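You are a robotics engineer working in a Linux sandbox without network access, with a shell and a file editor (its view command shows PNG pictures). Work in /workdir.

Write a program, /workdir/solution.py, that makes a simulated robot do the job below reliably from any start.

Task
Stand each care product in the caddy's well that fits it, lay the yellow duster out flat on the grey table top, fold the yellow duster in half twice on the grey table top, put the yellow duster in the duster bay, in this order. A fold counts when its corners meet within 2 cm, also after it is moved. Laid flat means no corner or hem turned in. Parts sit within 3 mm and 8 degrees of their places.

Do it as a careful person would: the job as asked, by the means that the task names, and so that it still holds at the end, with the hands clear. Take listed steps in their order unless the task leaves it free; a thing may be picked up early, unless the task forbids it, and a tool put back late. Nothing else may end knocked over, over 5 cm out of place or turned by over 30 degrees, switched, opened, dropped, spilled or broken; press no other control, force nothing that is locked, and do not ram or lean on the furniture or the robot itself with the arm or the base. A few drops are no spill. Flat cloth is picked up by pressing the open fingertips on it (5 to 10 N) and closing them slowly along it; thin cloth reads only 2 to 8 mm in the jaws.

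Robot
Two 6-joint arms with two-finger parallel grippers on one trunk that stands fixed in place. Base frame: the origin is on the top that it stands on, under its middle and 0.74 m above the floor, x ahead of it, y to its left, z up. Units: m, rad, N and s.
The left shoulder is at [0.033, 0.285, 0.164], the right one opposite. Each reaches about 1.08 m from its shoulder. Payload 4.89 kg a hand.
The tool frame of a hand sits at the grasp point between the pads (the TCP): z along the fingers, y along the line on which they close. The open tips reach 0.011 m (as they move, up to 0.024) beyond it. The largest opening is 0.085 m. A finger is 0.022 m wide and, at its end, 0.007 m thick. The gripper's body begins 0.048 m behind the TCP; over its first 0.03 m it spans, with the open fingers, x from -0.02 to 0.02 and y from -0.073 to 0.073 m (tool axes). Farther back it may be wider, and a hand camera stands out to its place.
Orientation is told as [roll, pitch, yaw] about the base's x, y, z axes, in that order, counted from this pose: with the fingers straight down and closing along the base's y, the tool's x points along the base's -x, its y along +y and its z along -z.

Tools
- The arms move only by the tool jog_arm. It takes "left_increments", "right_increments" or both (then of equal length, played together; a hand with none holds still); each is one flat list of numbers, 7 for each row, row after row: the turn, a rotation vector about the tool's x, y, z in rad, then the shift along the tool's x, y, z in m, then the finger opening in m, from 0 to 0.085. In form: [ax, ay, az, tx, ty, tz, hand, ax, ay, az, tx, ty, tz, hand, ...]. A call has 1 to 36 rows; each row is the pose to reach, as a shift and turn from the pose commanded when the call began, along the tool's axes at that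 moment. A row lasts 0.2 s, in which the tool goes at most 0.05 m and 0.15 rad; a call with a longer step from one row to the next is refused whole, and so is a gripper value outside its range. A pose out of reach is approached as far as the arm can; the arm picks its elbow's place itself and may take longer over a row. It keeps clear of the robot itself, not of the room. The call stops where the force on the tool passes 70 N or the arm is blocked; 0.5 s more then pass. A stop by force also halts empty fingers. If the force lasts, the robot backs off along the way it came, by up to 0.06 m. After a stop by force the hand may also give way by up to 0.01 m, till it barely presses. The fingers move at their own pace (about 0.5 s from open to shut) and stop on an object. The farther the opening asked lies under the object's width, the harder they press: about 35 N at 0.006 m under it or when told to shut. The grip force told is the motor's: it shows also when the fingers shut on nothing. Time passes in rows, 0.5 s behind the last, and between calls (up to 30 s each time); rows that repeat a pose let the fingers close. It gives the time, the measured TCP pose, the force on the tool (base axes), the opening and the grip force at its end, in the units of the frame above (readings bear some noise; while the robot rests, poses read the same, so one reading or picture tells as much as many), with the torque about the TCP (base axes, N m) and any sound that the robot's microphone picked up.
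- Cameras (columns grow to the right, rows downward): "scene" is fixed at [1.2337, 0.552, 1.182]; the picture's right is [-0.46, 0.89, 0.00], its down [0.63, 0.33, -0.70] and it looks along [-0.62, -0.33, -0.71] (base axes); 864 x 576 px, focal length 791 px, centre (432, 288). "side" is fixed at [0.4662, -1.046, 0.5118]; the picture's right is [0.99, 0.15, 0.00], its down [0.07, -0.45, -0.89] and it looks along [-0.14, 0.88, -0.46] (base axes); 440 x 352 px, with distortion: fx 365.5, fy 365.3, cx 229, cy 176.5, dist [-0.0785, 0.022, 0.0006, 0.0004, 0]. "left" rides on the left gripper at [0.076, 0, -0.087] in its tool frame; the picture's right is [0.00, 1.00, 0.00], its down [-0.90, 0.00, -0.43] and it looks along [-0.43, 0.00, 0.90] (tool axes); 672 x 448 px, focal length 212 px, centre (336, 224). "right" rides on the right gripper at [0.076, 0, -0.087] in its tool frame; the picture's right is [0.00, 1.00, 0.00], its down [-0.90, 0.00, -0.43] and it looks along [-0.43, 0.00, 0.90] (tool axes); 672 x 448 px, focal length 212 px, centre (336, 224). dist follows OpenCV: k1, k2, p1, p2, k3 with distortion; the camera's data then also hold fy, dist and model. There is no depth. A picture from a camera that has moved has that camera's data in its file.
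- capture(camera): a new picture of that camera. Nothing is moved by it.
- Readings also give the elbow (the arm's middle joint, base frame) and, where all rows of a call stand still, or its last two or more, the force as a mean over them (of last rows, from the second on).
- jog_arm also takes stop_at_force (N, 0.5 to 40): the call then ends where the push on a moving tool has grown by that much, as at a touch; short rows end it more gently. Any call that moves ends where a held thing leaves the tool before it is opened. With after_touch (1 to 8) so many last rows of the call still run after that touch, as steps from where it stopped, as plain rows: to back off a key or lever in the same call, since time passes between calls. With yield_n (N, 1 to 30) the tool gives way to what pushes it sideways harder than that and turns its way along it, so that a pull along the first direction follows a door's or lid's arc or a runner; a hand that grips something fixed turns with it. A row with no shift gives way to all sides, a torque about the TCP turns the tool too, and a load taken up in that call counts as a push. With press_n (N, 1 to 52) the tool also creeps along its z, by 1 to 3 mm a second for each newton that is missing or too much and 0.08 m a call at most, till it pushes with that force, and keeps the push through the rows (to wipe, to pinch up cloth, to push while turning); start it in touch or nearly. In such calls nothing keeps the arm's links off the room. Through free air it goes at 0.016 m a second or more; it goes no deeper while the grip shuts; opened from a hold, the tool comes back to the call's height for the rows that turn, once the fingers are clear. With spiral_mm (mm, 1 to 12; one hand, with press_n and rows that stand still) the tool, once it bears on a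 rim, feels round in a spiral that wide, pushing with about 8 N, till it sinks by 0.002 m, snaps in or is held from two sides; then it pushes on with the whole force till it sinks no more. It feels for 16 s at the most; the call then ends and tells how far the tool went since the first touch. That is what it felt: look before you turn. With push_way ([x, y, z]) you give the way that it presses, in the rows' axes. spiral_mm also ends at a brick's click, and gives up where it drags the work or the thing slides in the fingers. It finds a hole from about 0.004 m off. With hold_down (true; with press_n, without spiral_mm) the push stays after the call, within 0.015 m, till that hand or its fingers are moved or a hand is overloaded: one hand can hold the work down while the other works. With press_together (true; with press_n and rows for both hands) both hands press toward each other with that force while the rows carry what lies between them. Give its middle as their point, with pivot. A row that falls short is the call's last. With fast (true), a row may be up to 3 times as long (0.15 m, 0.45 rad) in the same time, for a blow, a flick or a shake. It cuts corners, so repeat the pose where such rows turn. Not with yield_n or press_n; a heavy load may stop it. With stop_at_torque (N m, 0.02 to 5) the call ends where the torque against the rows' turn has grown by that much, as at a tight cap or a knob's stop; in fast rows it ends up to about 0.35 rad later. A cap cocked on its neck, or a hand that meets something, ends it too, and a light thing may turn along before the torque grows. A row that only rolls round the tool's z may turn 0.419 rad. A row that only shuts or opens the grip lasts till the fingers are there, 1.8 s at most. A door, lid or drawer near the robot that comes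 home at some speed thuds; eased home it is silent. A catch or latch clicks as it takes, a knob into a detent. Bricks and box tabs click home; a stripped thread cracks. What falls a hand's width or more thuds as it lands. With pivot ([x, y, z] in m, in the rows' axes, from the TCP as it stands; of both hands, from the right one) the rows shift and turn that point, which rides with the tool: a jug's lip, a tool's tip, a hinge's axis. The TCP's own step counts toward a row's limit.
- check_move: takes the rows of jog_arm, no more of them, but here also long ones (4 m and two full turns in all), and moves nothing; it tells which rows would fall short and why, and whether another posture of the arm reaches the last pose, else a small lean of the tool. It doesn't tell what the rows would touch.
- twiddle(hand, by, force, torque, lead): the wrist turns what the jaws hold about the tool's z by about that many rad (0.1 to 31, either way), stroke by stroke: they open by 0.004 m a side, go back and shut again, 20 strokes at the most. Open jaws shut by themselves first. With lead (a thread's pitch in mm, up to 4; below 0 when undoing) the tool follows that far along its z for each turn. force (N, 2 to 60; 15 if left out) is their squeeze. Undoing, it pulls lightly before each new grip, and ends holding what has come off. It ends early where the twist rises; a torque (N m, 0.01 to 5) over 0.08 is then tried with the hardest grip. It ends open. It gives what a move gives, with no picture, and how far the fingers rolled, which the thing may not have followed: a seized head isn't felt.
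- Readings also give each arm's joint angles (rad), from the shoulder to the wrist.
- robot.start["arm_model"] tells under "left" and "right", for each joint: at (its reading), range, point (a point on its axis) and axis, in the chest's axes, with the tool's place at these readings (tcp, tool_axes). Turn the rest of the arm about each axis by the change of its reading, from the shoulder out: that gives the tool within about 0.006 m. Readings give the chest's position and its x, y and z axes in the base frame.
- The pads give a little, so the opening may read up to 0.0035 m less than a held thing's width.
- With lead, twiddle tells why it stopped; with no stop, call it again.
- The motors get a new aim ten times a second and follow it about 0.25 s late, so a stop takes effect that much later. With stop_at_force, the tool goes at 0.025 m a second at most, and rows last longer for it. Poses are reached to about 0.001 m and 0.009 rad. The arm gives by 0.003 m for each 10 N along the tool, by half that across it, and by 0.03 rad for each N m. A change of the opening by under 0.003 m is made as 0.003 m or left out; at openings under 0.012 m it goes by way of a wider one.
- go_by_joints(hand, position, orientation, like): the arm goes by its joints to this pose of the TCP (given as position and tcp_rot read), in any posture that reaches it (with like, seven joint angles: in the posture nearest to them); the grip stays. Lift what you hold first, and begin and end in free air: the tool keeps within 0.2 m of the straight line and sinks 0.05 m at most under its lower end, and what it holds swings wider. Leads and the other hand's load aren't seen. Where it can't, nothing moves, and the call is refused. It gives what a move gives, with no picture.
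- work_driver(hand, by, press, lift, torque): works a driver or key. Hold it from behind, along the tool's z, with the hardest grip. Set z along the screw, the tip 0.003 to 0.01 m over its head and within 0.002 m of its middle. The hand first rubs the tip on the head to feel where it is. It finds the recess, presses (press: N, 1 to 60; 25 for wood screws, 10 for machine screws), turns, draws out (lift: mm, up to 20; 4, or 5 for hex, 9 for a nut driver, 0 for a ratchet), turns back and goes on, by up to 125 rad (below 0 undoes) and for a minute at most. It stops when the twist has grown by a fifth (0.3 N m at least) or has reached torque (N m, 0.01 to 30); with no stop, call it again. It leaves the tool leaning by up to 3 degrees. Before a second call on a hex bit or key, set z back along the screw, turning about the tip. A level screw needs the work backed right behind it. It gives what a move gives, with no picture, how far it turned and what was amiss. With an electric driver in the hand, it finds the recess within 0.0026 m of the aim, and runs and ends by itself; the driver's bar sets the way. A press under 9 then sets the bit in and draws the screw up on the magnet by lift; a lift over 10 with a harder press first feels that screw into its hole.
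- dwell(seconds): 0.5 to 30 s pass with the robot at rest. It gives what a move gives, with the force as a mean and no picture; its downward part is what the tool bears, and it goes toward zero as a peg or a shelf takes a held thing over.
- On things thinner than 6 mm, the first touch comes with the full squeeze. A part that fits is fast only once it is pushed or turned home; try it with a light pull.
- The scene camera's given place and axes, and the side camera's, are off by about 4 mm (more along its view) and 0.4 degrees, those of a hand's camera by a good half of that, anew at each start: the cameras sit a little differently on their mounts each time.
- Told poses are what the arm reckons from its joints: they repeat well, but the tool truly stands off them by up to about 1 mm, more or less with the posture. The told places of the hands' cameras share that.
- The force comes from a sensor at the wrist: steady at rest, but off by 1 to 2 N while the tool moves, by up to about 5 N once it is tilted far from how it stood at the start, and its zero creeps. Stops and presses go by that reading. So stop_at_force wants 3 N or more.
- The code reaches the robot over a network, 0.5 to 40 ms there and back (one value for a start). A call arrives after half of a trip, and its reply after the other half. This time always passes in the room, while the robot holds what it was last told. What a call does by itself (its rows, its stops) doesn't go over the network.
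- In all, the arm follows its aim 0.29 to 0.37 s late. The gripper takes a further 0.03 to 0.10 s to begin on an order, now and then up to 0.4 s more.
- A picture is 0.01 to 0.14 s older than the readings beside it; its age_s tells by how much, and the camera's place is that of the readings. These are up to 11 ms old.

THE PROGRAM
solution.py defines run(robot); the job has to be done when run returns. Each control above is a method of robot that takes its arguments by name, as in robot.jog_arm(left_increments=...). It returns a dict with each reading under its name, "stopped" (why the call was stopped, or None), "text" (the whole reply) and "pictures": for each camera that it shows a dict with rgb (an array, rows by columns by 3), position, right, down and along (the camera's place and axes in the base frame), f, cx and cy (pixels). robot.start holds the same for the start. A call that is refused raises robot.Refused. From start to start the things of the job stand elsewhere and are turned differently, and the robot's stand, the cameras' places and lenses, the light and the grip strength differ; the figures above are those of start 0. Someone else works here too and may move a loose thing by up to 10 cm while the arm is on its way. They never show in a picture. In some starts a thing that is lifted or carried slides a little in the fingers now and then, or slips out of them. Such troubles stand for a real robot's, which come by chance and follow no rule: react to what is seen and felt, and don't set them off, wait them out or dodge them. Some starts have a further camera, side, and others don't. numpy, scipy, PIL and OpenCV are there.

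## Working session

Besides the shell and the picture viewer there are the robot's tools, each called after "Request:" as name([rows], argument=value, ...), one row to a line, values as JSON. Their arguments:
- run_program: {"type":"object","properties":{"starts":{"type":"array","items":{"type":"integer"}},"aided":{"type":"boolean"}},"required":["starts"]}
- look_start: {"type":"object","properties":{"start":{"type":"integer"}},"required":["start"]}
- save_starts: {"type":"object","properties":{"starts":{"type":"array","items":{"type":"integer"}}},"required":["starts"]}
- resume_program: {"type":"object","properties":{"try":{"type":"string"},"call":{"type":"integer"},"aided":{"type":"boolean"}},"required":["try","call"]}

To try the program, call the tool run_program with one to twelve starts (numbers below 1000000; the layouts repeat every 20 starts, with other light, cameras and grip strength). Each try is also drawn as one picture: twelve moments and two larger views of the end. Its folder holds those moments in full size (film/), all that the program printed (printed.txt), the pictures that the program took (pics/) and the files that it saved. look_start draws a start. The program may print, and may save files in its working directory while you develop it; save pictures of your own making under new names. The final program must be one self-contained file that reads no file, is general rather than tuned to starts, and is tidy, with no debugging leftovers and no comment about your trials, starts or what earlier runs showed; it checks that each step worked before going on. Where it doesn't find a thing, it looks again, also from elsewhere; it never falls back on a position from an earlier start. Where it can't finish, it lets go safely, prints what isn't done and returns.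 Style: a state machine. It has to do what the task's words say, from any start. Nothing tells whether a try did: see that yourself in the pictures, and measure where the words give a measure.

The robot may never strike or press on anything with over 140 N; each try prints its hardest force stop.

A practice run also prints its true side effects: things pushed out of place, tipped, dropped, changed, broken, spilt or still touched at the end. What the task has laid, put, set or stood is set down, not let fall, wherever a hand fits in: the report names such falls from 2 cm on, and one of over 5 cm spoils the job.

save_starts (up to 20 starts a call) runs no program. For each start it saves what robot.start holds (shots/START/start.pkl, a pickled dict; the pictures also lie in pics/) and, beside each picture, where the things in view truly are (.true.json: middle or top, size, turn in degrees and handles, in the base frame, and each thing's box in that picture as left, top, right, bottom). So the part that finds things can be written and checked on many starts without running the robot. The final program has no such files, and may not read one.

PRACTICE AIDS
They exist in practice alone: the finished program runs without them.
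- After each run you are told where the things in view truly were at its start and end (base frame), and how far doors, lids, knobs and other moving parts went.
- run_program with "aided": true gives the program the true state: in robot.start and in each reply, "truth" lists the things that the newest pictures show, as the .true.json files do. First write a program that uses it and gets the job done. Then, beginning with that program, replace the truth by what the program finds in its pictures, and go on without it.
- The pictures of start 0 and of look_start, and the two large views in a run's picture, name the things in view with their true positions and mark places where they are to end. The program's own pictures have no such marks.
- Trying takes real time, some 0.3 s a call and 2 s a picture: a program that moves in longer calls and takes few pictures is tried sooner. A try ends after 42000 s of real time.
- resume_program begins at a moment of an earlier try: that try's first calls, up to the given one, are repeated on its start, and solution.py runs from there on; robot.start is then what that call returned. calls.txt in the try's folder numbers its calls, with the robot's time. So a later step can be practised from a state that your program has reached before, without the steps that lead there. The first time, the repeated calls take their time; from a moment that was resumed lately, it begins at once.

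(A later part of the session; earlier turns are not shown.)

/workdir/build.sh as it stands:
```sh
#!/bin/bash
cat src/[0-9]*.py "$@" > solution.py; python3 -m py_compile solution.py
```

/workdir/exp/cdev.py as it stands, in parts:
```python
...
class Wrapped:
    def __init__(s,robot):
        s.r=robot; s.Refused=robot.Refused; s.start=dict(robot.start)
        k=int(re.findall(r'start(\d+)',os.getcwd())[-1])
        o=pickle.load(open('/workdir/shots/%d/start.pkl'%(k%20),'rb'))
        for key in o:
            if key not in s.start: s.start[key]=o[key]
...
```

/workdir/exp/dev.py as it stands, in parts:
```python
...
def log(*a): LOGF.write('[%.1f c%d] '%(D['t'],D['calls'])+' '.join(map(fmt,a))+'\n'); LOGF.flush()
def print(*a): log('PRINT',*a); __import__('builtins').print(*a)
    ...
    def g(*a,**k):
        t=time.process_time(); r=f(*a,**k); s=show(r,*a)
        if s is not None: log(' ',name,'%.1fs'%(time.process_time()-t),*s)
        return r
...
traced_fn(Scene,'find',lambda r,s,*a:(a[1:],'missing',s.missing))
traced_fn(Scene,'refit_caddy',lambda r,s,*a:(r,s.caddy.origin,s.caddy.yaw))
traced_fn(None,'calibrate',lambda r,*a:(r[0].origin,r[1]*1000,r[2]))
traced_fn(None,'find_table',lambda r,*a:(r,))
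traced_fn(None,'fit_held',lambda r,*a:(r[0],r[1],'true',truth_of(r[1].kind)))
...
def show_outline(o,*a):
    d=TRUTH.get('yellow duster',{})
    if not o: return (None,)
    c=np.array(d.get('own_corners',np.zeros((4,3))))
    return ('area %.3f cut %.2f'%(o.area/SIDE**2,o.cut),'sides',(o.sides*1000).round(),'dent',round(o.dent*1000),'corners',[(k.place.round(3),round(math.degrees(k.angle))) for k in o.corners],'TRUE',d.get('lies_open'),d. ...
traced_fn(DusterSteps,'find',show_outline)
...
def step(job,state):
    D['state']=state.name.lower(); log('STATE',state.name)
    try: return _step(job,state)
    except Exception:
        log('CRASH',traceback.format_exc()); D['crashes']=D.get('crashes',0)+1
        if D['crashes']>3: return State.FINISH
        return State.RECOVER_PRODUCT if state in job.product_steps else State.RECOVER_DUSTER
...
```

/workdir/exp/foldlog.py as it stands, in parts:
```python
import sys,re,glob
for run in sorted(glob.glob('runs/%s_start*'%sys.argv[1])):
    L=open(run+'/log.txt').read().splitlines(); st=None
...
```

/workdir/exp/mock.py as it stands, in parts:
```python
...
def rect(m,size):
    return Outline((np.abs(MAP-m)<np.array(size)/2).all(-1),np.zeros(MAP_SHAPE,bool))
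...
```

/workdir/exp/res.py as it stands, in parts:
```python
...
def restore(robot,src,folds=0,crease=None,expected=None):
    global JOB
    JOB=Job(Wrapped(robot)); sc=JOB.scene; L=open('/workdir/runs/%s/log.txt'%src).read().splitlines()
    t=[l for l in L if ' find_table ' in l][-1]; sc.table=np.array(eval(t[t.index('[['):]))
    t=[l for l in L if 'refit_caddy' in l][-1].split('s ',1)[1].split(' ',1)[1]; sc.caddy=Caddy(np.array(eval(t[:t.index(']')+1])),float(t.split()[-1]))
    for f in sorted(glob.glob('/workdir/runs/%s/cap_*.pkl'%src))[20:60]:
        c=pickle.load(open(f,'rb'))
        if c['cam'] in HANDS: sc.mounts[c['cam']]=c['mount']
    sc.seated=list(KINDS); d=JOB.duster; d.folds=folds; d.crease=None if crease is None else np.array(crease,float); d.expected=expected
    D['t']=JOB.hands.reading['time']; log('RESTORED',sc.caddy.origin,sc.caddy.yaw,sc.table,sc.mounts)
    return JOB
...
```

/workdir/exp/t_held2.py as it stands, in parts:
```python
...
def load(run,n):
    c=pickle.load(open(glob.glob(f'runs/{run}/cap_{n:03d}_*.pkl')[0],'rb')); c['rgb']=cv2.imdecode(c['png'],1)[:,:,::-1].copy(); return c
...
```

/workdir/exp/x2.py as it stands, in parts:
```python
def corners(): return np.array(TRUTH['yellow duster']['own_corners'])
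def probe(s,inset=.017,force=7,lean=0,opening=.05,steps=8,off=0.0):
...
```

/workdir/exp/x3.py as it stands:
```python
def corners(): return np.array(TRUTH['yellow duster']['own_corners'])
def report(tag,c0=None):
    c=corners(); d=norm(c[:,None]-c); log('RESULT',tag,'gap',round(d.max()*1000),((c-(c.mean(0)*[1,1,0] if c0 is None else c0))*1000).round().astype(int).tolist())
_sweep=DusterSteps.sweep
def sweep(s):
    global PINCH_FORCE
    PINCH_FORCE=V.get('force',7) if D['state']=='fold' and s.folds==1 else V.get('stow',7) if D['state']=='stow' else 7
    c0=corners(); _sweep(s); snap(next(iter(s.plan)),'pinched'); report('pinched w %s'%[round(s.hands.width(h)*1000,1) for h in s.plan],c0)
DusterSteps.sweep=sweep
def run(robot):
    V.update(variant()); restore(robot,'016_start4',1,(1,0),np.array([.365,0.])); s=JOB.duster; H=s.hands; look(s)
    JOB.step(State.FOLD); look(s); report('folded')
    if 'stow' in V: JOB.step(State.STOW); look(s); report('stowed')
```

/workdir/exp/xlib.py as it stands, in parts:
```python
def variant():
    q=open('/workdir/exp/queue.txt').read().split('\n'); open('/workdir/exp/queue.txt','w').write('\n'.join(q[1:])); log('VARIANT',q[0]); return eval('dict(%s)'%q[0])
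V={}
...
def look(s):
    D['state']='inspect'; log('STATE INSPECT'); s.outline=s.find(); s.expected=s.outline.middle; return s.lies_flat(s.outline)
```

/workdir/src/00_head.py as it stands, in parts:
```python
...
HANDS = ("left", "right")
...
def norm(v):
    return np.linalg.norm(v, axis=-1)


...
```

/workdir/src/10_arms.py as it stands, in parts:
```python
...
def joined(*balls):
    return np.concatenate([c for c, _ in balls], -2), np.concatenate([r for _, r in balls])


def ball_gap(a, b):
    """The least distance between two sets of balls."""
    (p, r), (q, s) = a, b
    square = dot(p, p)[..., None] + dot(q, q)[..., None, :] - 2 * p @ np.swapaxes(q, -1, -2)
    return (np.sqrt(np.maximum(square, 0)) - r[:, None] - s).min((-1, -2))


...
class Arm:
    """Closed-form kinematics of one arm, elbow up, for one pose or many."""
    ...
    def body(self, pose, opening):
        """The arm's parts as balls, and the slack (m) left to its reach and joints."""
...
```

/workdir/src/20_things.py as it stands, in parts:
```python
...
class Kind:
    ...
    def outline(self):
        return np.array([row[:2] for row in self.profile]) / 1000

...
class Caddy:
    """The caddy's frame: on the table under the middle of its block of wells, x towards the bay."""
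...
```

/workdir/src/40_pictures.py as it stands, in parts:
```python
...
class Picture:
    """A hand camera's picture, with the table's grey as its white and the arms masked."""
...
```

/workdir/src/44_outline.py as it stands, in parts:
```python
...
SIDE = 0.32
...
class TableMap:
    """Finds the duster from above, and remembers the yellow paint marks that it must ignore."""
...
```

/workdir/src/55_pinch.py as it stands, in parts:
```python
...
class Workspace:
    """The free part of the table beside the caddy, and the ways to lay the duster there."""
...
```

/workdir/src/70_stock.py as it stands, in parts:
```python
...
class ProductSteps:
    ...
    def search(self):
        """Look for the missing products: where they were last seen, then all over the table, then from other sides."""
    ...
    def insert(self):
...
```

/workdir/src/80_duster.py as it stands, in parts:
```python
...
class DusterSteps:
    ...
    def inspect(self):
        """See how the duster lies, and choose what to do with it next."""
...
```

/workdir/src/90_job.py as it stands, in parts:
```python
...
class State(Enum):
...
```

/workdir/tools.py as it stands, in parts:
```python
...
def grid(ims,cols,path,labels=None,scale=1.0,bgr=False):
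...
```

View /workdir/v/g.png

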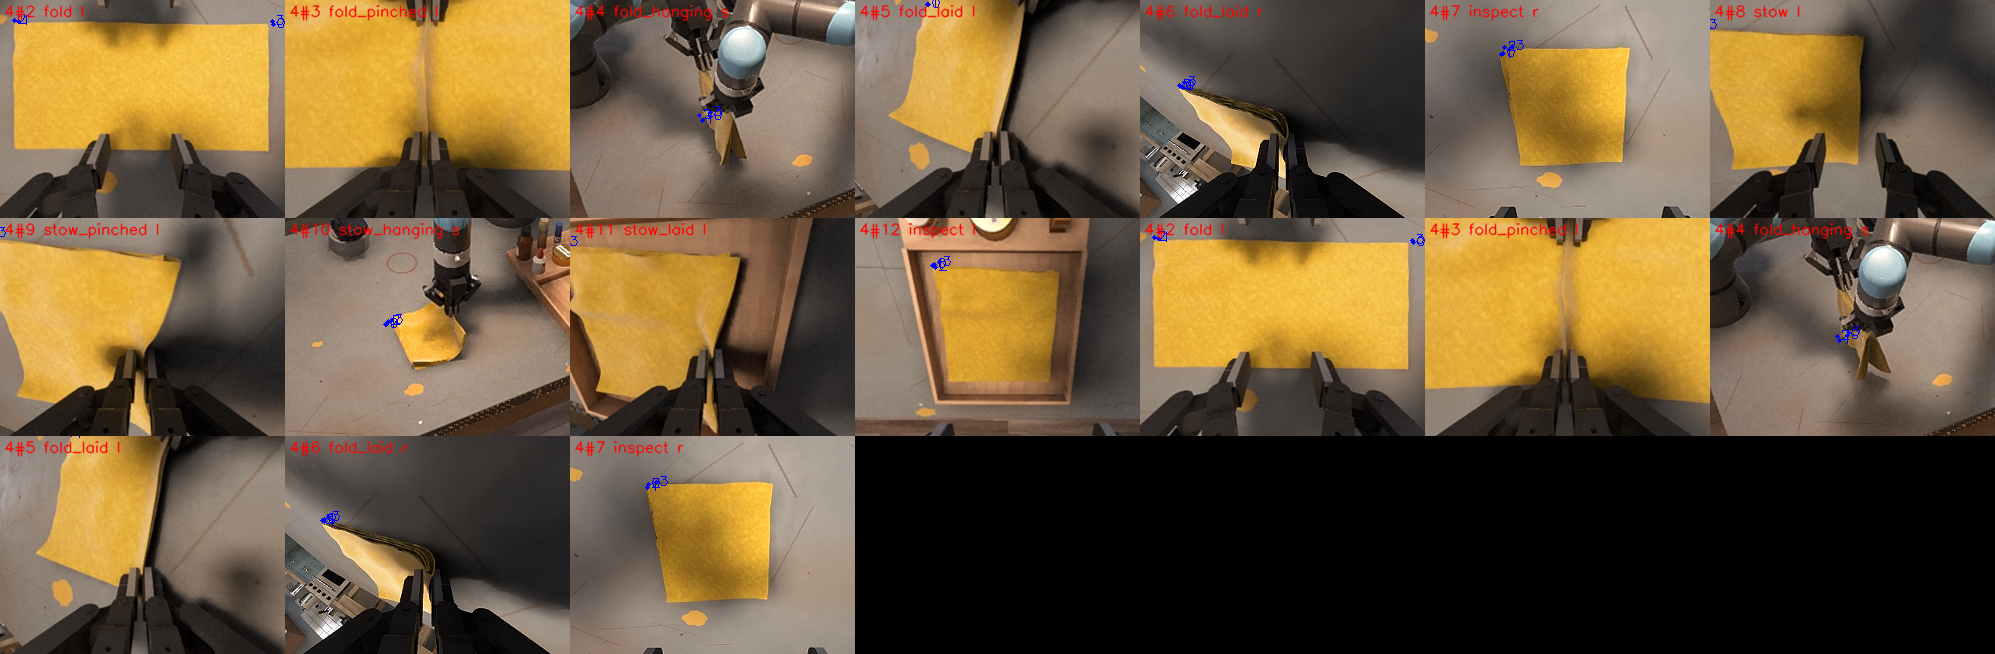

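```bash
cd /workdir; for f in runs/016_start*/log.txt; do awk -v f=${f:14:2} '/STATE INSPECT/{d=1} d&&/PRINT/{sub(/.*PRINT /,""); print}' $f; done | sed -E 's/[0-9]+/N/g' | cut -c1-110 | sort | uniq -c | sort -rn; grep -h -B2 "fell short" runs/016_start*/log.txt | grep -v "^--" | cut -c1-330 | head -60
```

```text
     21 stow: the duster cannot be reached
     12 spread: the duster cannot be reached
     10 spread: the right hand fell short
     10 spread: stopped in row N (right hand): the held thing left the tool; the commanded pose is now the measured on
      8 The fold is not true, so the duster is opened again.
      6 spread: stopped in row N (left hand): the held thing left the tool; the commanded pose is now the measured one
      6 Not done: the duster is not folded and in its bay
      5 Done.
      3 spread: the duster was not pinched
      2 open_out: the right hand fell short
      2 open_out: the left hand fell short
      2 open_out: stopped in row N (right hand): the held thing left the tool; the commanded pose is now the measured 
      1 spread: the duster has slipped
      1 open_out: the duster was not pinched
      1 inspect: the left hand fell short
      1 hang: the left hand fell short
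      1 hang: the duster has slipped
      1 hang: stopped in row N (right hand): the held thing left the tool; the commanded pose is now the measured one
      1 Not done: the duster is not in its bay
[319.2 c163]   jog 17   l [0.2283, 0.0691, 0.0411, 0.012, 0.007, -0.002] w 0.0036 F [-0.4, -1.9, -0.4] r [0.2294, -0.2517, 0.0408, 0.07, -0.009, -0.002] w 0.0032 F [0.6, 1.4, 0.6]
[320.1 c164]   jog 3   l [0.2291, 0.0642, 0.0372, 0.012, 0.007, 0.0] w 0.0036 F [-0.3, -1.4, 0.0] r [0.2296, -0.2504, 0.0401, 0.07, -0.007, -0.003] w 0.0032 F [0.3, 1.0, 0.2]
[320.1 c164] PRINT open_out: the left hand fell short
[428.5 c217]   jog 9 {'press_n': 3.0}  l [0.2064, 0.0462, 0.0217, -1.571, 0.0, 0.005] w 0.052 F [0.6, -0.9, 1.9] r [0.2115, -0.2194, 0.0343, -0.806, -0.023, 0.042] w 0.0528 F [-0.1, -1.0, -0.2]
[430.6 c218]   jog 3   l [0.2061, 0.0464, 0.1007, -1.571, 0.0, 0.004] w 0.052 F [-0.1, 0.3, -0.8] r [0.1932, -0.2263, 0.1019, -0.806, -0.005, 0.0] w 0.0528 F [0.0, -1.1, -0.3]
[430.6 c218] PRINT spread: the right hand fell short
[481.4 c243]   jog 9 {'press_n': 3.0}  l [0.1971, 0.0626, 0.0219, 1.571, 0.002, -0.002] w 0.0524 F [1.0, 0.9, 4.8] r [0.2089, -0.2204, 0.0308, 1.567, -0.009, -0.026] w 0.0524 F [0.2, -1.6, 0.3]
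[482.8 c244]   jog 3   l [0.1966, 0.063, 0.1006, 1.571, 0.002, -0.004] w 0.052 F [-0.3, -0.3, -0.8] r [0.1924, -0.2264, 0.0976, 1.567, 0.0, 0.0] w 0.0524 F [-0.3, -0.6, -0.6]
[482.8 c244] PRINT spread: the right hand fell short
[586.4 c294]   jog 9 {'press_n': 3.0}  l [0.1945, 0.0558, 0.0222, 1.571, 0.002, -0.01] w 0.0532 F [1.8, -0.1, 5.3] r [0.2064, -0.2169, 0.0282, 1.569, -0.011, -0.021] w 0.0516 F [0.2, -1.3, 0.2]
[587.6 c295]   jog 3   l [0.1936, 0.0561, 0.0998, 1.571, 0.002, -0.003] w 0.0524 F [-0.2, 0.1, -0.9] r [0.1941, -0.2223, 0.0989, 1.569, -0.003, -0.005] w 0.0516 F [-0.1, -0.5, -0.6]
[587.6 c295] PRINT spread: the right hand fell short
[689.7 c345]   jog 9 {'press_n': 3.0}  l [0.1948, 0.0631, 0.0221, 1.574, 0.004, -0.005] w 0.0524 F [1.1, -1.1, 4.6] r [0.2084, -0.2228, 0.0297, -1.572, 0.007, 0.015] w 0.052 F [0.2, -2.0, 0.4]
[691.0 c346]   jog 3   l [0.1939, 0.0632, 0.1, 1.573, 0.002, -0.005] w 0.052 F [-0.4, -0.3, -0.8] r [0.1942, -0.2283, 0.0989, -1.571, 0.002, 0.0] w 0.052 F [0.2, -1.5, -0.1]
[691.0 c346] PRINT spread: the right hand fell short
[876.9 c433]   jog 9 {'press_n': 3.0}  l [0.1958, 0.0592, 0.0221, -1.569, 0.0, 0.003] w 0.052 F [1.4, 0.1, 3.3] r [0.2065, -0.2176, 0.0276, -1.569, 0.009, 0.019] w 0.0528 F [-0.2, -1.2, 0.3]
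[878.2 c434]   jog 3   l [0.1954, 0.0592, 0.1019, -1.569, 0.002, -0.002] w 0.0516 F [-0.2, -0.3, -0.6] r [0.194, -0.2229, 0.0983, -1.569, 0.002, 0.0] w 0.0528 F [-0.2, -0.8, 0.0]
[878.2 c434] PRINT spread: the right hand fell short
[1003.3 c495]   jog 9 {'press_n': 3.0}  l [0.1916, 0.0555, 0.0217, 1.569, -0.003, -0.007] w 0.0524 F [1.5, -0.3, 6.3] r [0.2073, -0.2176, 0.0277, 1.572, -0.008, -0.021] w 0.0528 F [-0.2, -1.1, 0.1]
[1004.7 c496]   jog 3   l [0.191, 0.056, 0.1008, 1.569, -0.004, 0.0] w 0.052 F [-0.4, -0.2, -0.1] r [0.196, -0.2222, 0.0996, 1.572, -0.002, -0.002] w 0.0528 F [-0.4, -0.4, -0.1]
[1004.7 c496] PRINT spread: the right hand fell short
[840.3 c407] STATE INSPECT
[845.0 c408]   jog 20   l [0.5148, 0.4972, 0.3986, -0.019, -0.002, -0.002] w 0.0852 F [-0.4, -0.8, -0.1] r [0.3656, -0.2093, 0.3881, -0.012, -0.002, 0.0] w 0.0852 F [0.9, 0.9, -0.5]
[845.0 c408] PRINT inspect: the left hand fell short
[565.7 c278]   jog 9 {'press_n': 3.0}  l [0.4105, -0.4273, 0.023, 0.264, 0.007, 0.003] w 0.0621 F [-1.3, -0.2, 1.5]
[566.7 c279]   jog 3   l [0.4107, -0.4257, 0.0577, 0.264, 0.007, -0.001] w 0.0616 F [-1.0, -0.2, -0.3]
[566.7 c279] PRINT hang: the left hand fell short
[265.1 c150]   jog 17   l [0.2755, -0.0098, 0.0404, -0.019, -0.002, 0.0] w 0.003 F [0.4, -3.4, 0.8] r [0.2752, -0.3229, 0.0423, 0.061, 0.0, -0.002] w 0.0022 F [0.4, 3.3, 0.5]
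[265.9 c151]   jog 3   l [0.2756, -0.0151, 0.0357, -0.018, -0.002, 0.002] w 0.003 F [1.1, -1.9, 1.5] r [0.2763, -0.3225, 0.042, 0.061, 0.0, -0.003] w 0.0022 F [0.3, 2.0, 0.2]
[265.9 c151] PRINT open_out: the left hand fell short
[313.5 c173]   changed 0.0s 0.0
[315.0 c174]   jog 2   l [0.2523, -0.0073, 0.0237, 1.55, -0.007, -0.002] w 0.0503 F [-0.2, -1.1, 1.0] r [0.2472, -0.2721, 0.0408, 1.545, 0.002, -0.002] w 0.0503 F [0.1, 0.1, -0.2]
[315.0 c174] PRINT spread: the right hand fell short
[373.2 c201]   jog 9 {'press_n': 3.0}  l [0.2771, 0.0515, 0.02, -0.11, 0.002, 0.0] w 0.0625 F [0.2, -1.9, 1.4] r [0.292, -0.3255, 0.0277, 0.1, -0.02, -0.005] w 0.0625 F [-0.4, 0.1, 0.2]
[374.6 c202]   jog 3   l [0.2767, 0.052, 0.0998, -0.11, 0.002, 0.002] w 0.0622 F [0.2, -1.4, 0.2] r [0.2784, -0.3235, 0.0982, 0.1, 0.002, 0.0] w 0.0625 F [-0.5, -0.8, 0.1]
[374.6 c202] PRINT open_out: the right hand fell short
[789.0 c385]   changed 0.0s 0.0
[791.2 c386]   jog 2   l [0.2368, 0.0103, 0.0251, 1.574, 0.0, -0.002] w 0.0503 F [0.4, -1.0, 1.5] r [0.2342, -0.2526, 0.0382, -1.574, 0.0, -0.004] w 0.0503 F [-0.1, 0.6, 0.7]
[791.2 c386] PRINT spread: the right hand fell short
[1047.8 c501]   jog 9 {'press_n': 3.0}  l [0.2799, 0.0368, 0.0229, 0.056, 0.002, 0.002] w 0.0614 F [0.0, -1.5, 1.2] r [0.2834, -0.3117, 0.0306, 0.178, -0.021, -0.004] w 0.0625 F [-0.1, 0.5, -0.1]
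[1049.2 c502]   jog 3   l [0.2795, 0.037, 0.1028, 0.056, 0.002, 0.002] w 0.0614 F [-0.7, -1.2, 1.0] r [0.2698, -0.3101, 0.1008, 0.178, 0.002, 0.002] w 0.0625 F [0.0, -0.1, 0.4]
[1049.2 c502] PRINT open_out: the right hand fell short
[1108.9 c531]   jog 9 {'press_n': 3.0}  l [0.2419, 0.0095, 0.0244, -1.56, -0.002, 0.0] w 0.0525 F [0.1, -1.4, 1.7] r [0.2556, -0.268, 0.0308, -1.569, 0.002, 0.021] w 0.0525 F [0.2, 0.2, -0.2]
[1111.0 c532]   jog 3   l [0.242, 0.0097, 0.1049, -1.56, -0.002, 0.0] w 0.0525 F [-0.4, -1.0, 1.2] r [0.2426, -0.2696, 0.1021, -1.569, 0.0, -0.005] w 0.0525 F [0.2, 0.4, 0.4]
[1111.0 c532] PRINT spread: the right hand fell short
[1168.1 c558]   jog 9 {'press_n': 3.0}  l [0.2434, -0.0048, 0.0236, 1.581, 0.005, 0.0] w 0.0525 F [0.4, -1.5, 2.6] r [0.2622, -0.2732, 0.0345, 1.576, -0.002, -0.038] w 0.0522 F [0.1, 0.2, 0.5]
[1169.6 c559]   jog 3   l [0.2428, -0.0046, 0.1038, 1.581, 0.005, 0.002] w 0.0525 F [-0.5, -1.5, 1.3] r [0.2429, -0.2742, 0.1005, 1.576, 0.0, 0.0] w 0.0522 F [0.0, -0.1, 0.0]
[1169.6 c559] PRINT spread: the right hand fell short
```

```bash
cd /workdir; ./build.sh; cat > exp/t_short.py <<'E'
import re,glob,pickle,numpy as np,sys
sys.path.insert(0,'/workdir'); from solution import *
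rows=[]
for run in sorted(glob.glob('runs/016_start*')):
    k=int(run.split('start')[1]); st=pickle.load(open('shots/%d/start.pkl'%k,'rb')); A={h[0]:Arm(st,h) for h in HANDS}
    L=open(run+'/log.txt').read().splitlines(); t=[l for l in L if ' find_table ' in l][-1]
    print(k,A['l'].foot.round(3),A['r'].foot.round(3),t[t.index('[['):], [l for l in L if 'refit_caddy' in l][-1][-40:])
    for i,l in enumerate(L):
        if ' jog ' in l:
            for h,p in re.findall(r' ([lr]) (\[.*?\]) w',l):
                p=np.array(eval(p))
                if p[2]<.06 and norm(p[4:])<.1:
                    b=A[h].body(p,.03); hand=joined(b['fingers'],b['palm'])
                    bad=any('fell short' in m and ' the %s'%h in m for m in L[i+1:i+3])
                    rows.append((k,h,bad,*p[:4].round(3),norm(p[:2]-A[h].foot[:2]).round(3),b['slack'].round(3),ball_gap(joined(hand,b['wrist']),b['trunk']).round(3),ball_gap(hand,b['forearm']).round(3)))
rows.sort(key=lambda r:r[7])
for r in rows[:70:2]: print(*r)
E
python3 exp/t_short.py; python3 - <<'E'
import pickle
s=pickle.load(open('/workdir/shots/11/start.pkl','rb')); print(s['arm_model']['right']['range'], s['arm_model']['right']['at'])
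E
```

```text
10 [0.06  0.42  0.164] [ 0.06  -0.42   0.164] [[-0.102, -0.499], [0.598, 0.701]] dy 0.1s True [0.2798, 0.4299, 0.0] 0.003
11 [0.06  0.42  0.164] [ 0.06  -0.42   0.164] [[-0.15, -0.649], [0.55, 0.551]]  0.1s True [0.2311, 0.2788, 0.0] -0.0029
13 [0.06  0.42  0.164] [ 0.06  -0.42   0.164] [[-0.102, -0.598], [0.598, 0.602]] y 0.1s True [0.2796, 0.3305, 0.0] 0.0009
14 [0.06  0.42  0.164] [ 0.06  -0.42   0.164] [[-0.099, -0.496], [0.601, 0.704]] y 0.1s True [0.2805, 0.4283, 0.0] 0.0023
16 [0.06  0.42  0.164] [ 0.06  -0.42   0.164] [[-0.102, -0.496], [0.598, 0.704]] ddy 0.1s True [0.2811, 0.43, 0.0] 0.0061
2 [0.06  0.42  0.164] [ 0.06  -0.42   0.164] [[-0.099, -0.598], [0.601, 0.602]] y 0.1s True [0.2789, 0.3282, 0.0] 0.0025
3 [0.06  0.42  0.164] [ 0.06  -0.42   0.164] [[-0.102, -0.598], [0.598, 0.602]] y 0.1s True [0.281, 0.3304, 0.0] -0.0015
4 [0.06  0.42  0.164] [ 0.06  -0.42   0.164] [[-0.099, -0.499], [0.601, 0.701]] dy 0.1s True [0.2802, 0.4287, 0.0] 0.002
6 [0.06  0.42  0.164] [ 0.06  -0.42   0.164] [[-0.102, -0.7], [0.598, 0.5]] y 0.1s True [0.2801, 0.2302, 0.0] 0.0006
7 [0.06  0.42  0.164] [ 0.06  -0.42   0.164] [[-0.099, -0.598], [0.601, 0.602]] dy 0.1s True [0.2792, 0.329, 0.0] 0.0019
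8 [0.06  0.42  0.164] [ 0.06  -0.42   0.164] [[-0.099, -0.601], [0.601, 0.599]] y 0.1s True [0.2795, 0.3281, 0.0] 0.0025
9 [0.06  0.42  0.164] [ 0.06  -0.42   0.164] [[-0.102, -0.499], [0.598, 0.701]] y 0.1s True [0.2801, 0.4305, 0.0] 0.0023
6 r False 0.275 -0.323 0.042 0.061 0.236 0.013 0.025 0.078
11 l False 0.254 0.28 0.053 0.002 0.239 0.022 0.033 0.078
11 r False 0.229 -0.252 0.041 0.07 0.239 0.012 0.024 0.078
6 r True 0.247 -0.272 0.041 1.545 0.239 0.013 0.025 0.078
11 r False 0.23 -0.25 0.04 0.07 0.24 0.013 0.024 0.078
6 r True 0.234 -0.253 0.038 -1.574 0.242 0.015 0.026 0.078
14 l False 0.302 0.431 0.052 0.008 0.243 0.025 0.035 0.078
4 l False 0.303 0.43 0.053 0.002 0.243 0.024 0.034 0.078
9 l False 0.302 0.43 0.053 -0.007 0.243 0.023 0.034 0.078
10 l False 0.306 0.43 0.053 -0.007 0.246 0.025 0.035 0.078
6 r False 0.271 -0.294 0.027 0.305 0.246 0.009 0.021 0.078
6 r False 0.263 -0.28 0.041 0.178 0.247 0.02 0.03 0.078
6 r False 0.243 -0.252 0.024 -1.573 0.248 0.01 0.021 0.078
6 r True 0.283 -0.312 0.031 0.178 0.248 0.008 0.02 0.078
11 r True 0.209 -0.22 0.031 1.567 0.249 0.008 0.02 0.078
6 r False 0.274 -0.293 0.04 -0.061 0.249 0.02 0.03 0.078
11 r True 0.206 -0.217 0.028 1.569 0.25 0.008 0.019 0.078
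11 r True 0.207 -0.218 0.028 1.572 0.25 0.008 0.02 0.078
6 r True 0.262 -0.273 0.034 1.576 0.25 0.009 0.02 0.078
11 r False 0.22 -0.226 0.026 1.569 0.251 0.013 0.023 0.078
6 r False 0.276 -0.292 0.04 0.099 0.251 0.023 0.033 0.078
6 r True 0.292 -0.326 0.028 0.1 0.251 0.009 0.02 0.078
11 r False 0.221 -0.225 0.026 1.555 0.253 0.014 0.025 0.078
11 r False 0.226 -0.228 0.041 -1.576 0.254 0.026 0.035 0.078
6 r False 0.243 -0.244 0.022 -1.566 0.254 0.012 0.023 0.078
11 r False 0.221 -0.222 0.026 -1.571 0.255 0.016 0.026 0.078
11 r False 0.214 -0.216 0.024 1.51 0.256 0.016 0.026 0.078
11 r False 0.223 -0.222 0.027 1.573 0.256 0.017 0.027 0.078
6 r False 0.27 -0.274 0.026 1.576 0.256 0.017 0.027 0.078
11 r False 0.206 -0.208 0.023 -1.573 0.257 0.016 0.027 0.078
6 r False 0.214 -0.214 0.025 -0.044 0.257 0.017 0.027 0.078
11 r False 0.226 -0.222 0.04 -1.571 0.258 0.029 0.038 0.078
6 r False 0.274 -0.277 0.028 0.099 0.258 0.021 0.031 0.078
11 r False 0.192 -0.197 0.022 1.569 0.259 0.016 0.026 0.078
6 r False 0.255 -0.249 0.03 0.304 0.259 0.024 0.033 0.078
[[-2.96706, 2.96706], [-1.65806, 1.95477], [0.0, 0.0], [0.03491, 2.86234], [-1.15192, 4.76475], [-2.96706, 2.96706], [-3.05433, 3.05433]] [-0.4023, 0.06772, 0.0, 1.7558, 1.82404, 1.57045, -0.40143]
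```

```bash
cd /workdir; python3 - <<'E'
import glob,re
for run in sorted(glob.glob('runs/016_start*')):
    L=open(run+'/log.txt').read().splitlines(); d=False
    for i,l in enumerate(L):
        d|='STATE INSPECT' in l
        if d and 'PRINT' in l and re.search('left the tool|slipped|not pinched',l):
            j=max(k for k in range(i) if 'best_plan' in L[k]); cap=re.findall(r'cap (\d+) \w+ inspect',' '.join(L[j-8:j]))
            P=eval(L[j].split('s ',1)[1].replace('left','"l"').replace('right','"r"')); sep=((P[0][1][0]-P[-1][1][0])**2+(P[0][1][1]-P[-1][1][1])**2)**.5
            print(run[9:],'#',cap,l.split('PRINT')[1][:48],'sep %.3f'%sep)
            for m in L[j+5:i]:
                if ' jog ' in m: print('     ',re.search(r'jog \d+ (\{.*?\})?',m)[0][:24],[(h,round(eval(p)[2],2),round(float(w)*1000,1),F) for h,p,w,F in re.findall(r' ([lr]) (\[.*?\]) w ([\d.]+) F (\[.*?\])',m)])
E
```

```text
start11 # ['55', '56']  spread: stopped in row 4 (right hand): the held sep 0.277
      jog 11 {'press_n': 7.0} [('l', 0.03, 5.6, '[-3.1, 0.4, 8.2]'), ('r', 0.03, 7.2, '[-2.0, -1.7, 6.4]')]
      jog 14  [('l', 0.11, 2.9, '[-0.5, 0.2, -0.8]'), ('r', 0.11, 0.0, '[-0.2, -1.0, -0.8]')]
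start11 # ['64']  spread: stopped in row 4 (right hand): the held sep 0.278
      jog 11 {'press_n': 7.0} [('l', 0.03, 8.1, '[3.8, -1.3, 7.8]'), ('r', 0.03, 7.5, '[2.8, -0.4, 7.0]')]
      jog 14  [('l', 0.11, 2.9, '[0.1, -0.3, -1.2]'), ('r', 0.11, 0.0, '[0.5, -0.6, -0.7]')]
start11 # ['68']  spread: stopped in row 4 (right hand): the held sep 0.285
      jog 11 {'press_n': 7.0} [('l', 0.03, 2.9, '[0.8, 1.2, 9.7]'), ('r', 0.03, 7.2, '[2.8, -0.2, 7.0]')]
      jog 14  [('l', 0.12, 2.9, '[-0.3, -0.4, -1.3]'), ('r', 0.12, 0.0, '[-0.2, -0.6, -0.7]')]
start11 # ['76']  spread: stopped in row 4 (right hand): the held sep 0.239
      jog 11 {'press_n': 7.0} [('l', 0.03, 4.4, '[1.6, 1.3, 7.5]'), ('r', 0.03, 7.5, '[2.3, -0.1, 7.4]')]
      jog 14  [('l', 0.11, 4.4, '[-0.3, -0.2, -0.7]'), ('r', 0.12, 0.0, '[0.4, -1.4, 0.1]')]
start11 # ['86']  spread: stopped in row 4 (left hand): the held  sep 0.288
      jog 11 {'press_n': 7.0} [('l', 0.03, 8.8, '[0.2, 1.9, 6.8]'), ('r', 0.03, 6.4, '[-0.3, 0.7, 6.1]')]
      jog 17  [('l', 0.13, 0.0, '[-0.6, -0.2, -0.6]'), ('r', 0.12, 2.3, '[0.1, -0.5, 0.0]')]
start11 # ['98']  spread: stopped in row 4 (left hand): the held  sep 0.228
      jog 11 {'press_n': 7.0} [('l', 0.03, 8.5, '[1.8, -0.5, 6.6]'), ('r', 0.03, 2.9, '[1.0, -3.1, 8.3]')]
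      jog 14  [('l', 0.13, 0.0, '[-0.3, 0.0, -0.2]'), ('r', 0.13, 2.9, '[0.3, -0.8, -0.2]')]
start11 # ['104']  spread: stopped in row 4 (right hand): the held sep 0.284
      jog 11 {'press_n': 7.0} [('l', 0.03, 8.1, '[-1.4, 2.4, 9.3]'), ('r', 0.03, 6.8, '[0.3, 1.1, 6.4]')]
      jog 17  [('l', 0.12, 3.2, '[-0.4, 0.2, -0.5]'), ('r', 0.12, 0.0, '[0.2, -1.0, -0.3]')]
start11 # ['131']  spread: stopped in row 4 (right hand): the held sep 0.240
      jog 11 {'press_n': 7.0} [('l', 0.03, 2.3, '[1.0, 2.2, 9.3]'), ('r', 0.03, 6.8, '[2.3, 0.1, 7.5]')]
      jog 16  [('l', 0.12, 2.3, '[0.6, 0.2, -0.3]'), ('r', 0.12, 0.0, '[0.4, -0.8, -0.3]')]
start13 # ['120']  spread: stopped in row 4 (left hand): the held  sep 0.288
      jog 11 {'press_n': 7.0} [('l', 0.03, 7.7, '[2.2, -0.9, 6.2]'), ('r', 0.03, 2.9, '[2.5, 1.2, 7.0]')]
      jog 14  [('l', 0.12, 0.0, '[0.4, -0.2, -0.9]'), ('r', 0.12, 2.9, '[0.2, 0.6, -0.9]')]
start13 # ['124']  open_out: stopped in row 3 (right hand): the he sep 0.273
      jog 11 {'press_n': 7.0} [('l', 0.03, 1.9, '[0.2, 0.2, 7.7]'), ('r', 0.03, 2.4, '[-4.7, -0.5, 17.7]')]
      jog 13  [('l', 0.32, 1.9, '[0.1, -0.3, -0.5]'), ('r', 0.32, 2.4, '[-0.9, 0.0, -1.7]')]
      jog 7 {'stop_at_force':  [('l', 0.32, 1.9, '[-0.3, -1.3, -0.1]'), ('r', 0.32, 2.4, '[0.0, 1.0, -0.7]')]
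      jog 17  [('l', 0.04, 1.9, '[0.0, -0.5, 0.2]'), ('r', 0.04, 2.4, '[-0.3, 0.5, -0.5]')]
      jog 3  [('l', 0.03, 1.9, '[-0.6, 1.4, 4.4]'), ('r', 0.03, 2.4, '[-0.1, -1.0, 2.1]')]
      jog 6 {'press_n': 3.0} [('l', 0.03, 1.9, '[0.5, -1.5, 1.7]'), ('r', 0.03, 2.4, '[-0.1, 1.9, 2.9]')]
      jog 9 {'press_n': 3.0} [('l', 0.02, 62.4, '[-1.1, -1.8, 5.7]'), ('r', 0.02, 63.2, '[-1.9, 2.7, 7.4]')]
      jog 3  [('l', 0.09, 61.6, '[0.1, -0.5, -0.5]'), ('r', 0.08, 62.1, '[0.3, 0.5, -1.7]')]
start13 # ['131']  spread: stopped in row 4 (left hand): the held  sep 0.289
      jog 11 {'press_n': 7.0} [('l', 0.03, 6.7, '[2.7, -0.8, 7.7]'), ('r', 0.03, 3.2, '[2.1, -0.3, 6.3]')]
      jog 14  [('l', 0.12, 0.0, '[-0.5, 0.2, -0.4]'), ('r', 0.12, 3.2, '[0.1, -0.2, -2.0]')]
start14 # ['85']  spread: stopped in row 5 (right hand): the held sep 0.289
      jog 11 {'press_n': 7.0} [('l', 0.03, 5.3, '[1.7, 0.5, 7.3]'), ('r', 0.03, 6.0, '[2.7, 0.9, 8.0]')]
      jog 16  [('l', 0.14, 2.4, '[0.2, -0.5, -0.3]'), ('r', 0.13, 0.0, '[0.5, 1.8, -0.6]')]
start14 # ['121']  spread: stopped in row 4 (right hand): the held sep 0.295
      jog 11 {'press_n': 7.0} [('l', 0.03, 6.5, '[2.3, -0.5, 6.3]'), ('r', 0.03, 6.5, '[2.8, 0.6, 6.4]')]
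      jog 14  [('l', 0.13, 2.4, '[-0.4, -0.8, -0.5]'), ('r', 0.13, 0.0, '[0.8, 0.5, -1.0]')]
start14 # ['125']  open_out: stopped in row 3 (right hand): the he sep 0.257
      jog 11 {'press_n': 7.0} [('l', 0.03, 2.9, '[-1.2, 1.4, 4.9]'), ('r', 0.03, 2.9, '[1.1, -2.2, 7.6]')]
      jog 14  [('l', 0.32, 2.9, '[-0.5, -1.1, -0.2]'), ('r', 0.32, 2.9, '[0.5, 0.2, -0.4]')]
      jog 10 {'stop_at_force': [('l', 0.32, 2.9, '[-0.1, -1.6, -0.5]'), ('r', 0.32, 2.9, '[1.0, 0.9, -0.1]')]
      jog 17  [('l', 0.04, 2.9, '[0.2, -1.2, 0.6]'), ('r', 0.04, 2.9, '[1.2, 0.7, -0.2]')]
      jog 3  [('l', 0.03, 2.9, '[-0.1, 0.5, 1.2]'), ('r', 0.03, 2.9, '[1.1, -0.9, 1.8]')]
      jog 6 {'press_n': 3.0} [('l', 0.03, 2.9, '[0.0, -2.6, 2.7]'), ('r', 0.03, 2.9, '[0.5, 1.9, 3.0]')]
      jog 9 {'press_n': 3.0} [('l', 0.02, 62.8, '[0.3, -2.4, 5.1]'), ('r', 0.02, 62.4, '[-1.0, 0.6, 9.7]')]
      jog 3  [('l', 0.09, 61.9, '[-0.6, -0.6, -0.5]'), ('r', 0.08, 61.2, '[0.5, -0.1, -0.4]')]
start14 # ['130']  spread: stopped in row 3 (left hand): the held  sep 0.261
      jog 11 {'press_n': 7.0} [('l', 0.03, 3.2, '[-0.7, 0.1, 2.5]'), ('r', 0.03, 7.9, '[-0.2, 1.1, 3.5]')]
      jog 14  [('l', 0.32, 3.2, '[-0.6, -0.4, -0.2]'), ('r', 0.32, 2.9, '[0.7, 0.4, -0.2]')]
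      jog 9 {'stop_at_force':  [('l', 0.32, 3.2, '[-0.4, -2.9, -0.1]'), ('r', 0.32, 2.9, '[0.5, 3.0, 0.0]')]
      jog 17  [('l', 0.04, 3.2, '[-0.4, -1.9, 0.0]'), ('r', 0.04, 2.9, '[0.7, 1.6, 0.4]')]
      jog 3  [('l', 0.03, 3.2, '[-1.1, -1.5, 1.8]'), ('r', 0.03, 2.9, '[-0.7, 2.0, 4.7]')]
      jog 6 {'press_n': 3.0} [('l', 0.03, 3.2, '[0.7, -2.4, 2.7]'), ('r', 0.03, 2.9, '[1.9, 1.2, 3.1]')]
      jog 9 {'press_n': 3.0} [('l', 0.02, 50.4, '[-4.9, 2.6, 27.4]'), ('r', 0.02, 53.2, '[1.5, -0.8, 4.7]')]
      jog 3  [('l', 0.07, 52.4, '[-0.2, -0.2, -0.6]'), ('r', 0.07, 52.8, '[1.0, 0.5, -0.7]')]
start2 # ['52']  spread: the duster was not pinched sep 0.284
      jog 11 {'press_n': 7.0} [('l', 0.03, 0.0, '[-2.9, -0.2, 5.4]'), ('r', 0.03, 2.4, '[-6.4, -2.3, 29.0]')]
start2 # ['62']  spread: the duster was not pinched sep 0.290
      jog 11 {'press_n': 7.0} [('l', 0.03, 0.0, '[-0.5, -0.6, 2.1]'), ('r', 0.03, 2.4, '[-4.8, -2.0, 18.1]')]
start2 # ['68']  hang: the duster has slipped sep 0.000
      jog 11 {'press_n': 7.0} [('l', 0.03, 1.9, '[-3.0, 2.6, 19.7]')]
      jog 15  [('l', 0.46, 1.1, '[-0.9, -0.3, -0.2]')]
start2 # ['87']  spread: the duster was not pinched sep 0.281
      jog 11 {'press_n': 7.0} [('l', 0.03, 0.0, '[-0.5, 0.1, 5.1]'), ('r', 0.03, 2.4, '[1.9, -0.2, 5.9]')]
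start2 # ['89']  spread: stopped in row 4 (right hand): the held sep 0.278
      jog 11 {'press_n': 7.0} [('l', 0.03, 1.9, '[1.2, -0.8, 5.8]'), ('r', 0.03, 6.7, '[1.7, -0.7, 8.3]')]
      jog 14  [('l', 0.12, 1.9, '[-0.9, -0.4, -0.1]'), ('r', 0.12, 0.0, '[-0.6, -0.5, -1.3]')]
start6 # ['91']  hang: stopped in row 15 (right hand): the held  sep 0.000
      jog 11 {'press_n': 7.0} [('r', 0.03, 8.5, '[1.3, 0.3, 7.9]')]
      jog 15  [('r', 0.46, 0.4, '[0.1, -0.4, 0.8]')]
start8 # ['86']  spread: stopped in row 3 (right hand): the held sep 0.260
      jog 11 {'press_n': 7.0} [('l', 0.03, 2.4, '[0.7, -0.8, 4.1]'), ('r', 0.03, 8.8, '[-2.1, 0.1, 8.1]')]
      jog 14  [('l', 0.11, 2.4, '[0.3, -0.5, -0.4]'), ('r', 0.11, 0.0, '[0.2, -0.4, -0.3]')]
start8 # ['90']  open_out: the duster was not pinched sep 0.203
      jog 11 {'press_n': 7.0} [('l', 0.03, 0.0, '[-0.3, 1.5, 7.3]'), ('r', 0.03, 6.8, '[-0.4, -1.7, 6.2]')]
start8 # ['132']  spread: the duster has slipped sep 0.275
      jog 11 {'press_n': 7.0} [('l', 0.03, 7.2, '[0.4, 0.2, 1.0]'), ('r', 0.03, 2.0, '[0.4, -0.1, 0.7]')]
      jog 14  [('l', 0.32, 7.2, '[0.3, -0.2, 0.3]'), ('r', 0.32, 2.0, '[0.3, 0.0, -0.1]')]
      jog 7 {'stop_at_force':  [('l', 0.32, 0.0, '[1.0, -0.4, 0.2]'), ('r', 0.32, 2.0, '[0.5, 0.4, -0.2]')]
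      jog 17  [('l', 0.04, 0.0, '[0.7, 0.2, 0.4]'), ('r', 0.04, 2.0, '[0.6, 0.4, 0.3]')]
start8 # ['145']  spread: stopped in row 4 (left hand): the held  sep 0.284
      jog 11 {'press_n': 7.0} [('l', 0.03, 8.4, '[0.4, -2.1, 8.8]'), ('r', 0.03, 2.8, '[-2.6, -3.5, 21.6]')]
      jog 17  [('l', 0.11, 0.0, '[1.1, 0.4, 0.1]'), ('r', 0.11, 2.8, '[0.7, -0.2, -0.6]')]
```

```bash
cd /workdir; cat > exp/t_gap.py <<'E'
import re,glob,pickle,numpy as np,sys,cv2
sys.path.insert(0,'/workdir'); from solution import *; import tools
ims=[];lab=[]
for pre in sys.argv[1:]:
  for run in sorted(glob.glob('runs/%s_start*'%pre)):
    seen=set(); L=open(run+'/log.txt').read().splitlines()
    t=[l for l in L if 'refit_caddy' in l or 'RESTORED' in l][-1]; t=t[t.index('[',3):]; caddy=Caddy(np.array(eval(t[:t.index(']')+1])),float(t[t.index(']')+1:].split()[0]))
    for f in sorted(glob.glob(run+'/cap_*inspect.pkl')):
        c=pickle.load(open(f,'rb')); k=np.array(c['truth']['yellow duster']['own_corners']); gap=norm(k[:,None]-k).max()
        if gap>.06 or k.tobytes() in seen: continue
        seen.add(k.tobytes()); c['rgb']=cv2.imdecode(c['png'],1)[:,:,::-1]; P=Picture(c,c['arms'],c['mount']); o=TableMap().outline(P,caddy)
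        if o.area>.035: continue
        fr=o.frame; i=np.argmin(norm(fr-k.mean(0)[:2])); fr=np.roll(fr,-i,0); s=norm(np.roll(fr,-1,0)-fr)
        n=int(f.split('cap_')[1][:3]); print(run[5:],n,'gap %2.0f xy %2.0f'%(gap*1000,norm((k[:,None]-k)[...,:2]).max()*1000),'free',(s[[0,3]]*1000).round(),'creases',(s[[2,1]]*1000).round(),'dent %.0f'%(o.dent*1000),'area %.3f'%(o.area/SIDE**2*4),'bay' if k[0,1]>.14 else '')
        m=fr.mean(0); T=tools.rect(c,m[0]-.11,m[0]+.11,m[1]-.11,m[1]+.11,.012 if k[0,1]>.14 else .005,.0009).copy()
        for j,p in enumerate(k): cv2.circle(T,tuple(((p[1::-1]-m[::-1]+.11)/.0009).round().astype(int)),2,(0,0,255),-1)
        ims.append(T); lab.append('%s#%d %.0f'%(run[5:].replace('start',''),n,gap*1000))
tools.grid(ims[:40],8,'v/g.png',lab,1)
E
python3 exp/t_gap.py 016 023 024
```

```text
016_start10 93 gap 20 xy 20 free [174. 164.] creases [160. 169.] dent 6 area 1.107 
016_start10 97 gap 14 xy 14 free [168. 166.] creases [160. 169.] dent 5 area 1.095 bay
016_start13 80 gap 32 xy 32 free [168. 169.] creases [164. 168.] dent 5 area 1.112 
016_start14 65 gap 27 xy 27 free [170. 177.] creases [164. 168.] dent 16 area 1.136 
016_start14 69 gap 40 xy 37 free [164. 175.] creases [165. 171.] dent 8 area 1.228 bay
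016_start14 76 gap 39 xy 39 free [150. 171.] creases [151. 163.] dent 21 area 1.008 
016_start16 88 gap 27 xy 26 free [172. 180.] creases [161. 166.] dent 15 area 1.134 
016_start16 92 gap 26 xy 25 free [172. 173.] creases [160. 165.] dent 16 area 1.106 bay
016_start2 113 gap 38 xy 38 free [166. 170.] creases [164. 165.] dent 8 area 1.092 
016_start3 87 gap 18 xy 17 free [171. 173.] creases [160. 170.] dent 8 area 1.125 
016_start3 91 gap 13 xy 11 free [167. 170.] creases [158. 165.] dent 6 area 1.081 bay
016_start4 95 gap 22 xy 20 free [171. 166.] creases [160. 167.] dent 8 area 1.096 
016_start4 99 gap 21 xy 18 free [169. 174.] creases [156. 165.] dent 8 area 1.089 bay
016_start6 131 gap 14 xy  9 free [162. 167.] creases [164. 167.] dent 3 area 1.084 
016_start6 135 gap 15 xy 10 free [161. 167.] creases [163. 164.] dent 5 area 1.065 bay
016_start8 73 gap 38 xy 38 free [180. 174.] creases [162. 168.] dent 13 area 1.153 
016_start9 97 gap 21 xy 18 free [183. 185.] creases [159. 147.] dent 11 area 1.140 
016_start9 101 gap 27 xy 22 free [173. 173.] creases [161. 165.] dent 7 area 1.120 bay
023_start4 7 gap 18 xy 18 free [171. 172.] creases [161. 169.] dent 8 area 1.123 
023_start4 12 gap 10 xy  9 free [167. 169.] creases [156. 168.] dent 4 area 1.082 bay
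024_start4 7 gap 14 xy 14 free [169. 167.] creases [163. 169.] dent 3 area 1.108 
```

View /workdir/v/g.png

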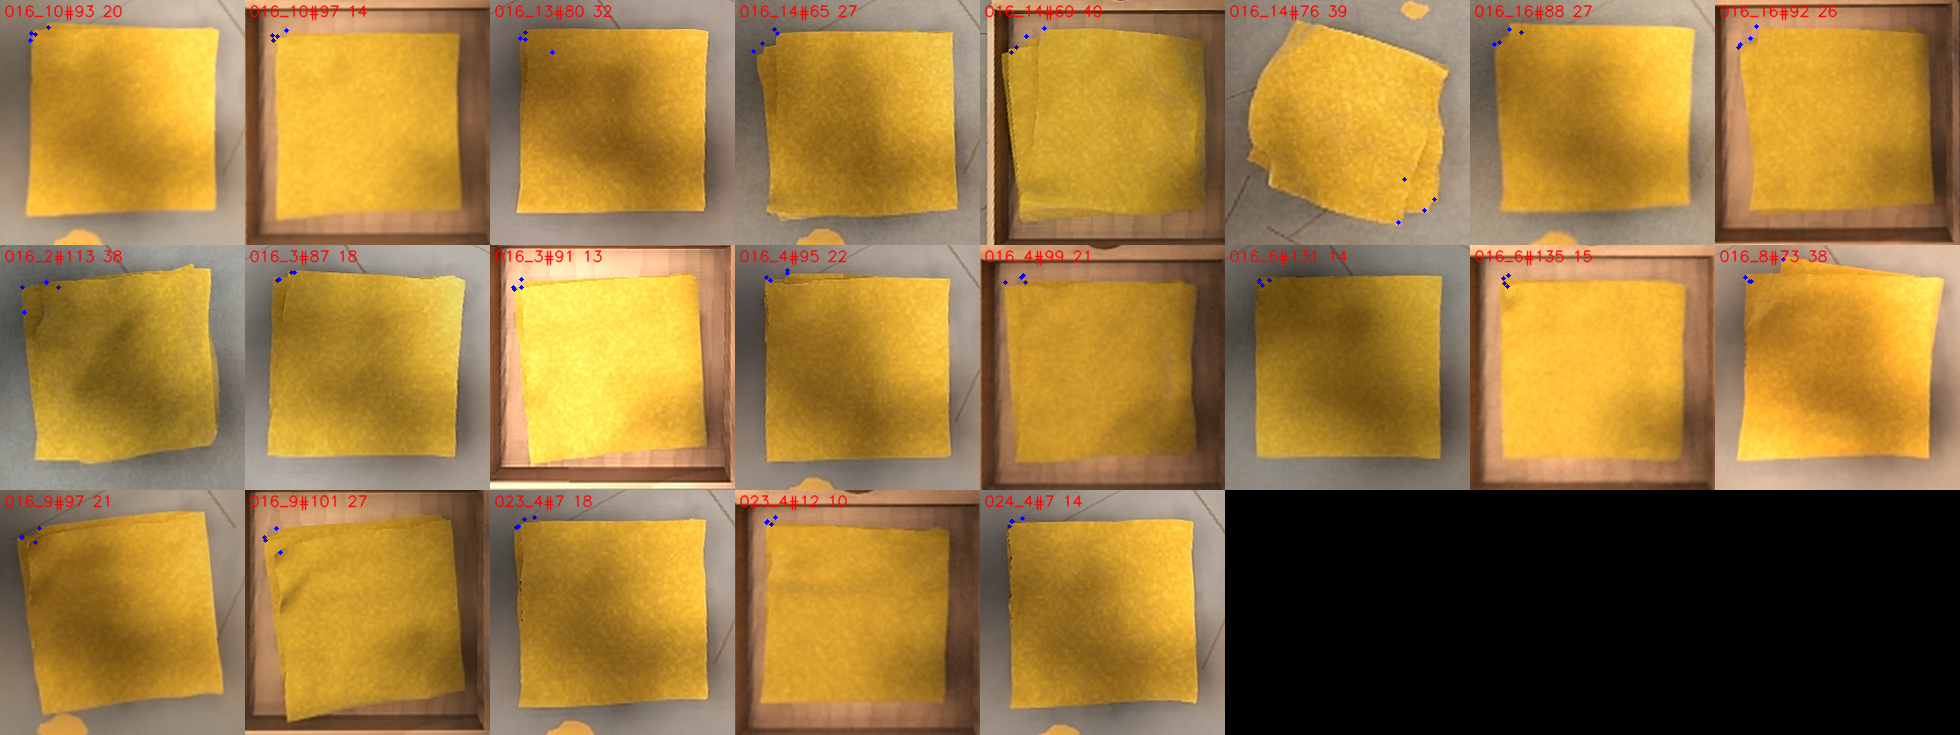

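```bash
cd /workdir; cat > exp/x4.py <<'E'
_folds=Workspace.folds
def folds(s,*a):
    b=V.get('b2' if JOB.duster.folds else 'b1',0)
    for c,ps in _folds(s,*a): yield c,[replace(p,place=p.place+b*p.inward) for p in ps]
Workspace.folds=folds
def run(robot):
    V.update(variant())
    if 'b1' in V:
        restore(robot,'016_start4'); s=JOB.duster; s.expected=np.array([.324,0.]); look(s); JOB.step(State.FOLD); look(s); report('fold1')
    else:
        restore(robot,'016_start4',1,(1,0),np.array([.365,0.])); s=JOB.duster; look(s)
    JOB.step(State.FOLD); look(s); report('folded')
    if 'stow' in V: JOB.step(State.STOW); look(s); report('stowed')
E
./build.sh exp/dev.py exp/res.py exp/xlib.py exp/x3.py exp/x4.py; cat > exp/queue.txt <<'E'
force=20,b2=.004
force=20,b1=.004,b2=.004
E
```

```text
(no output)
```

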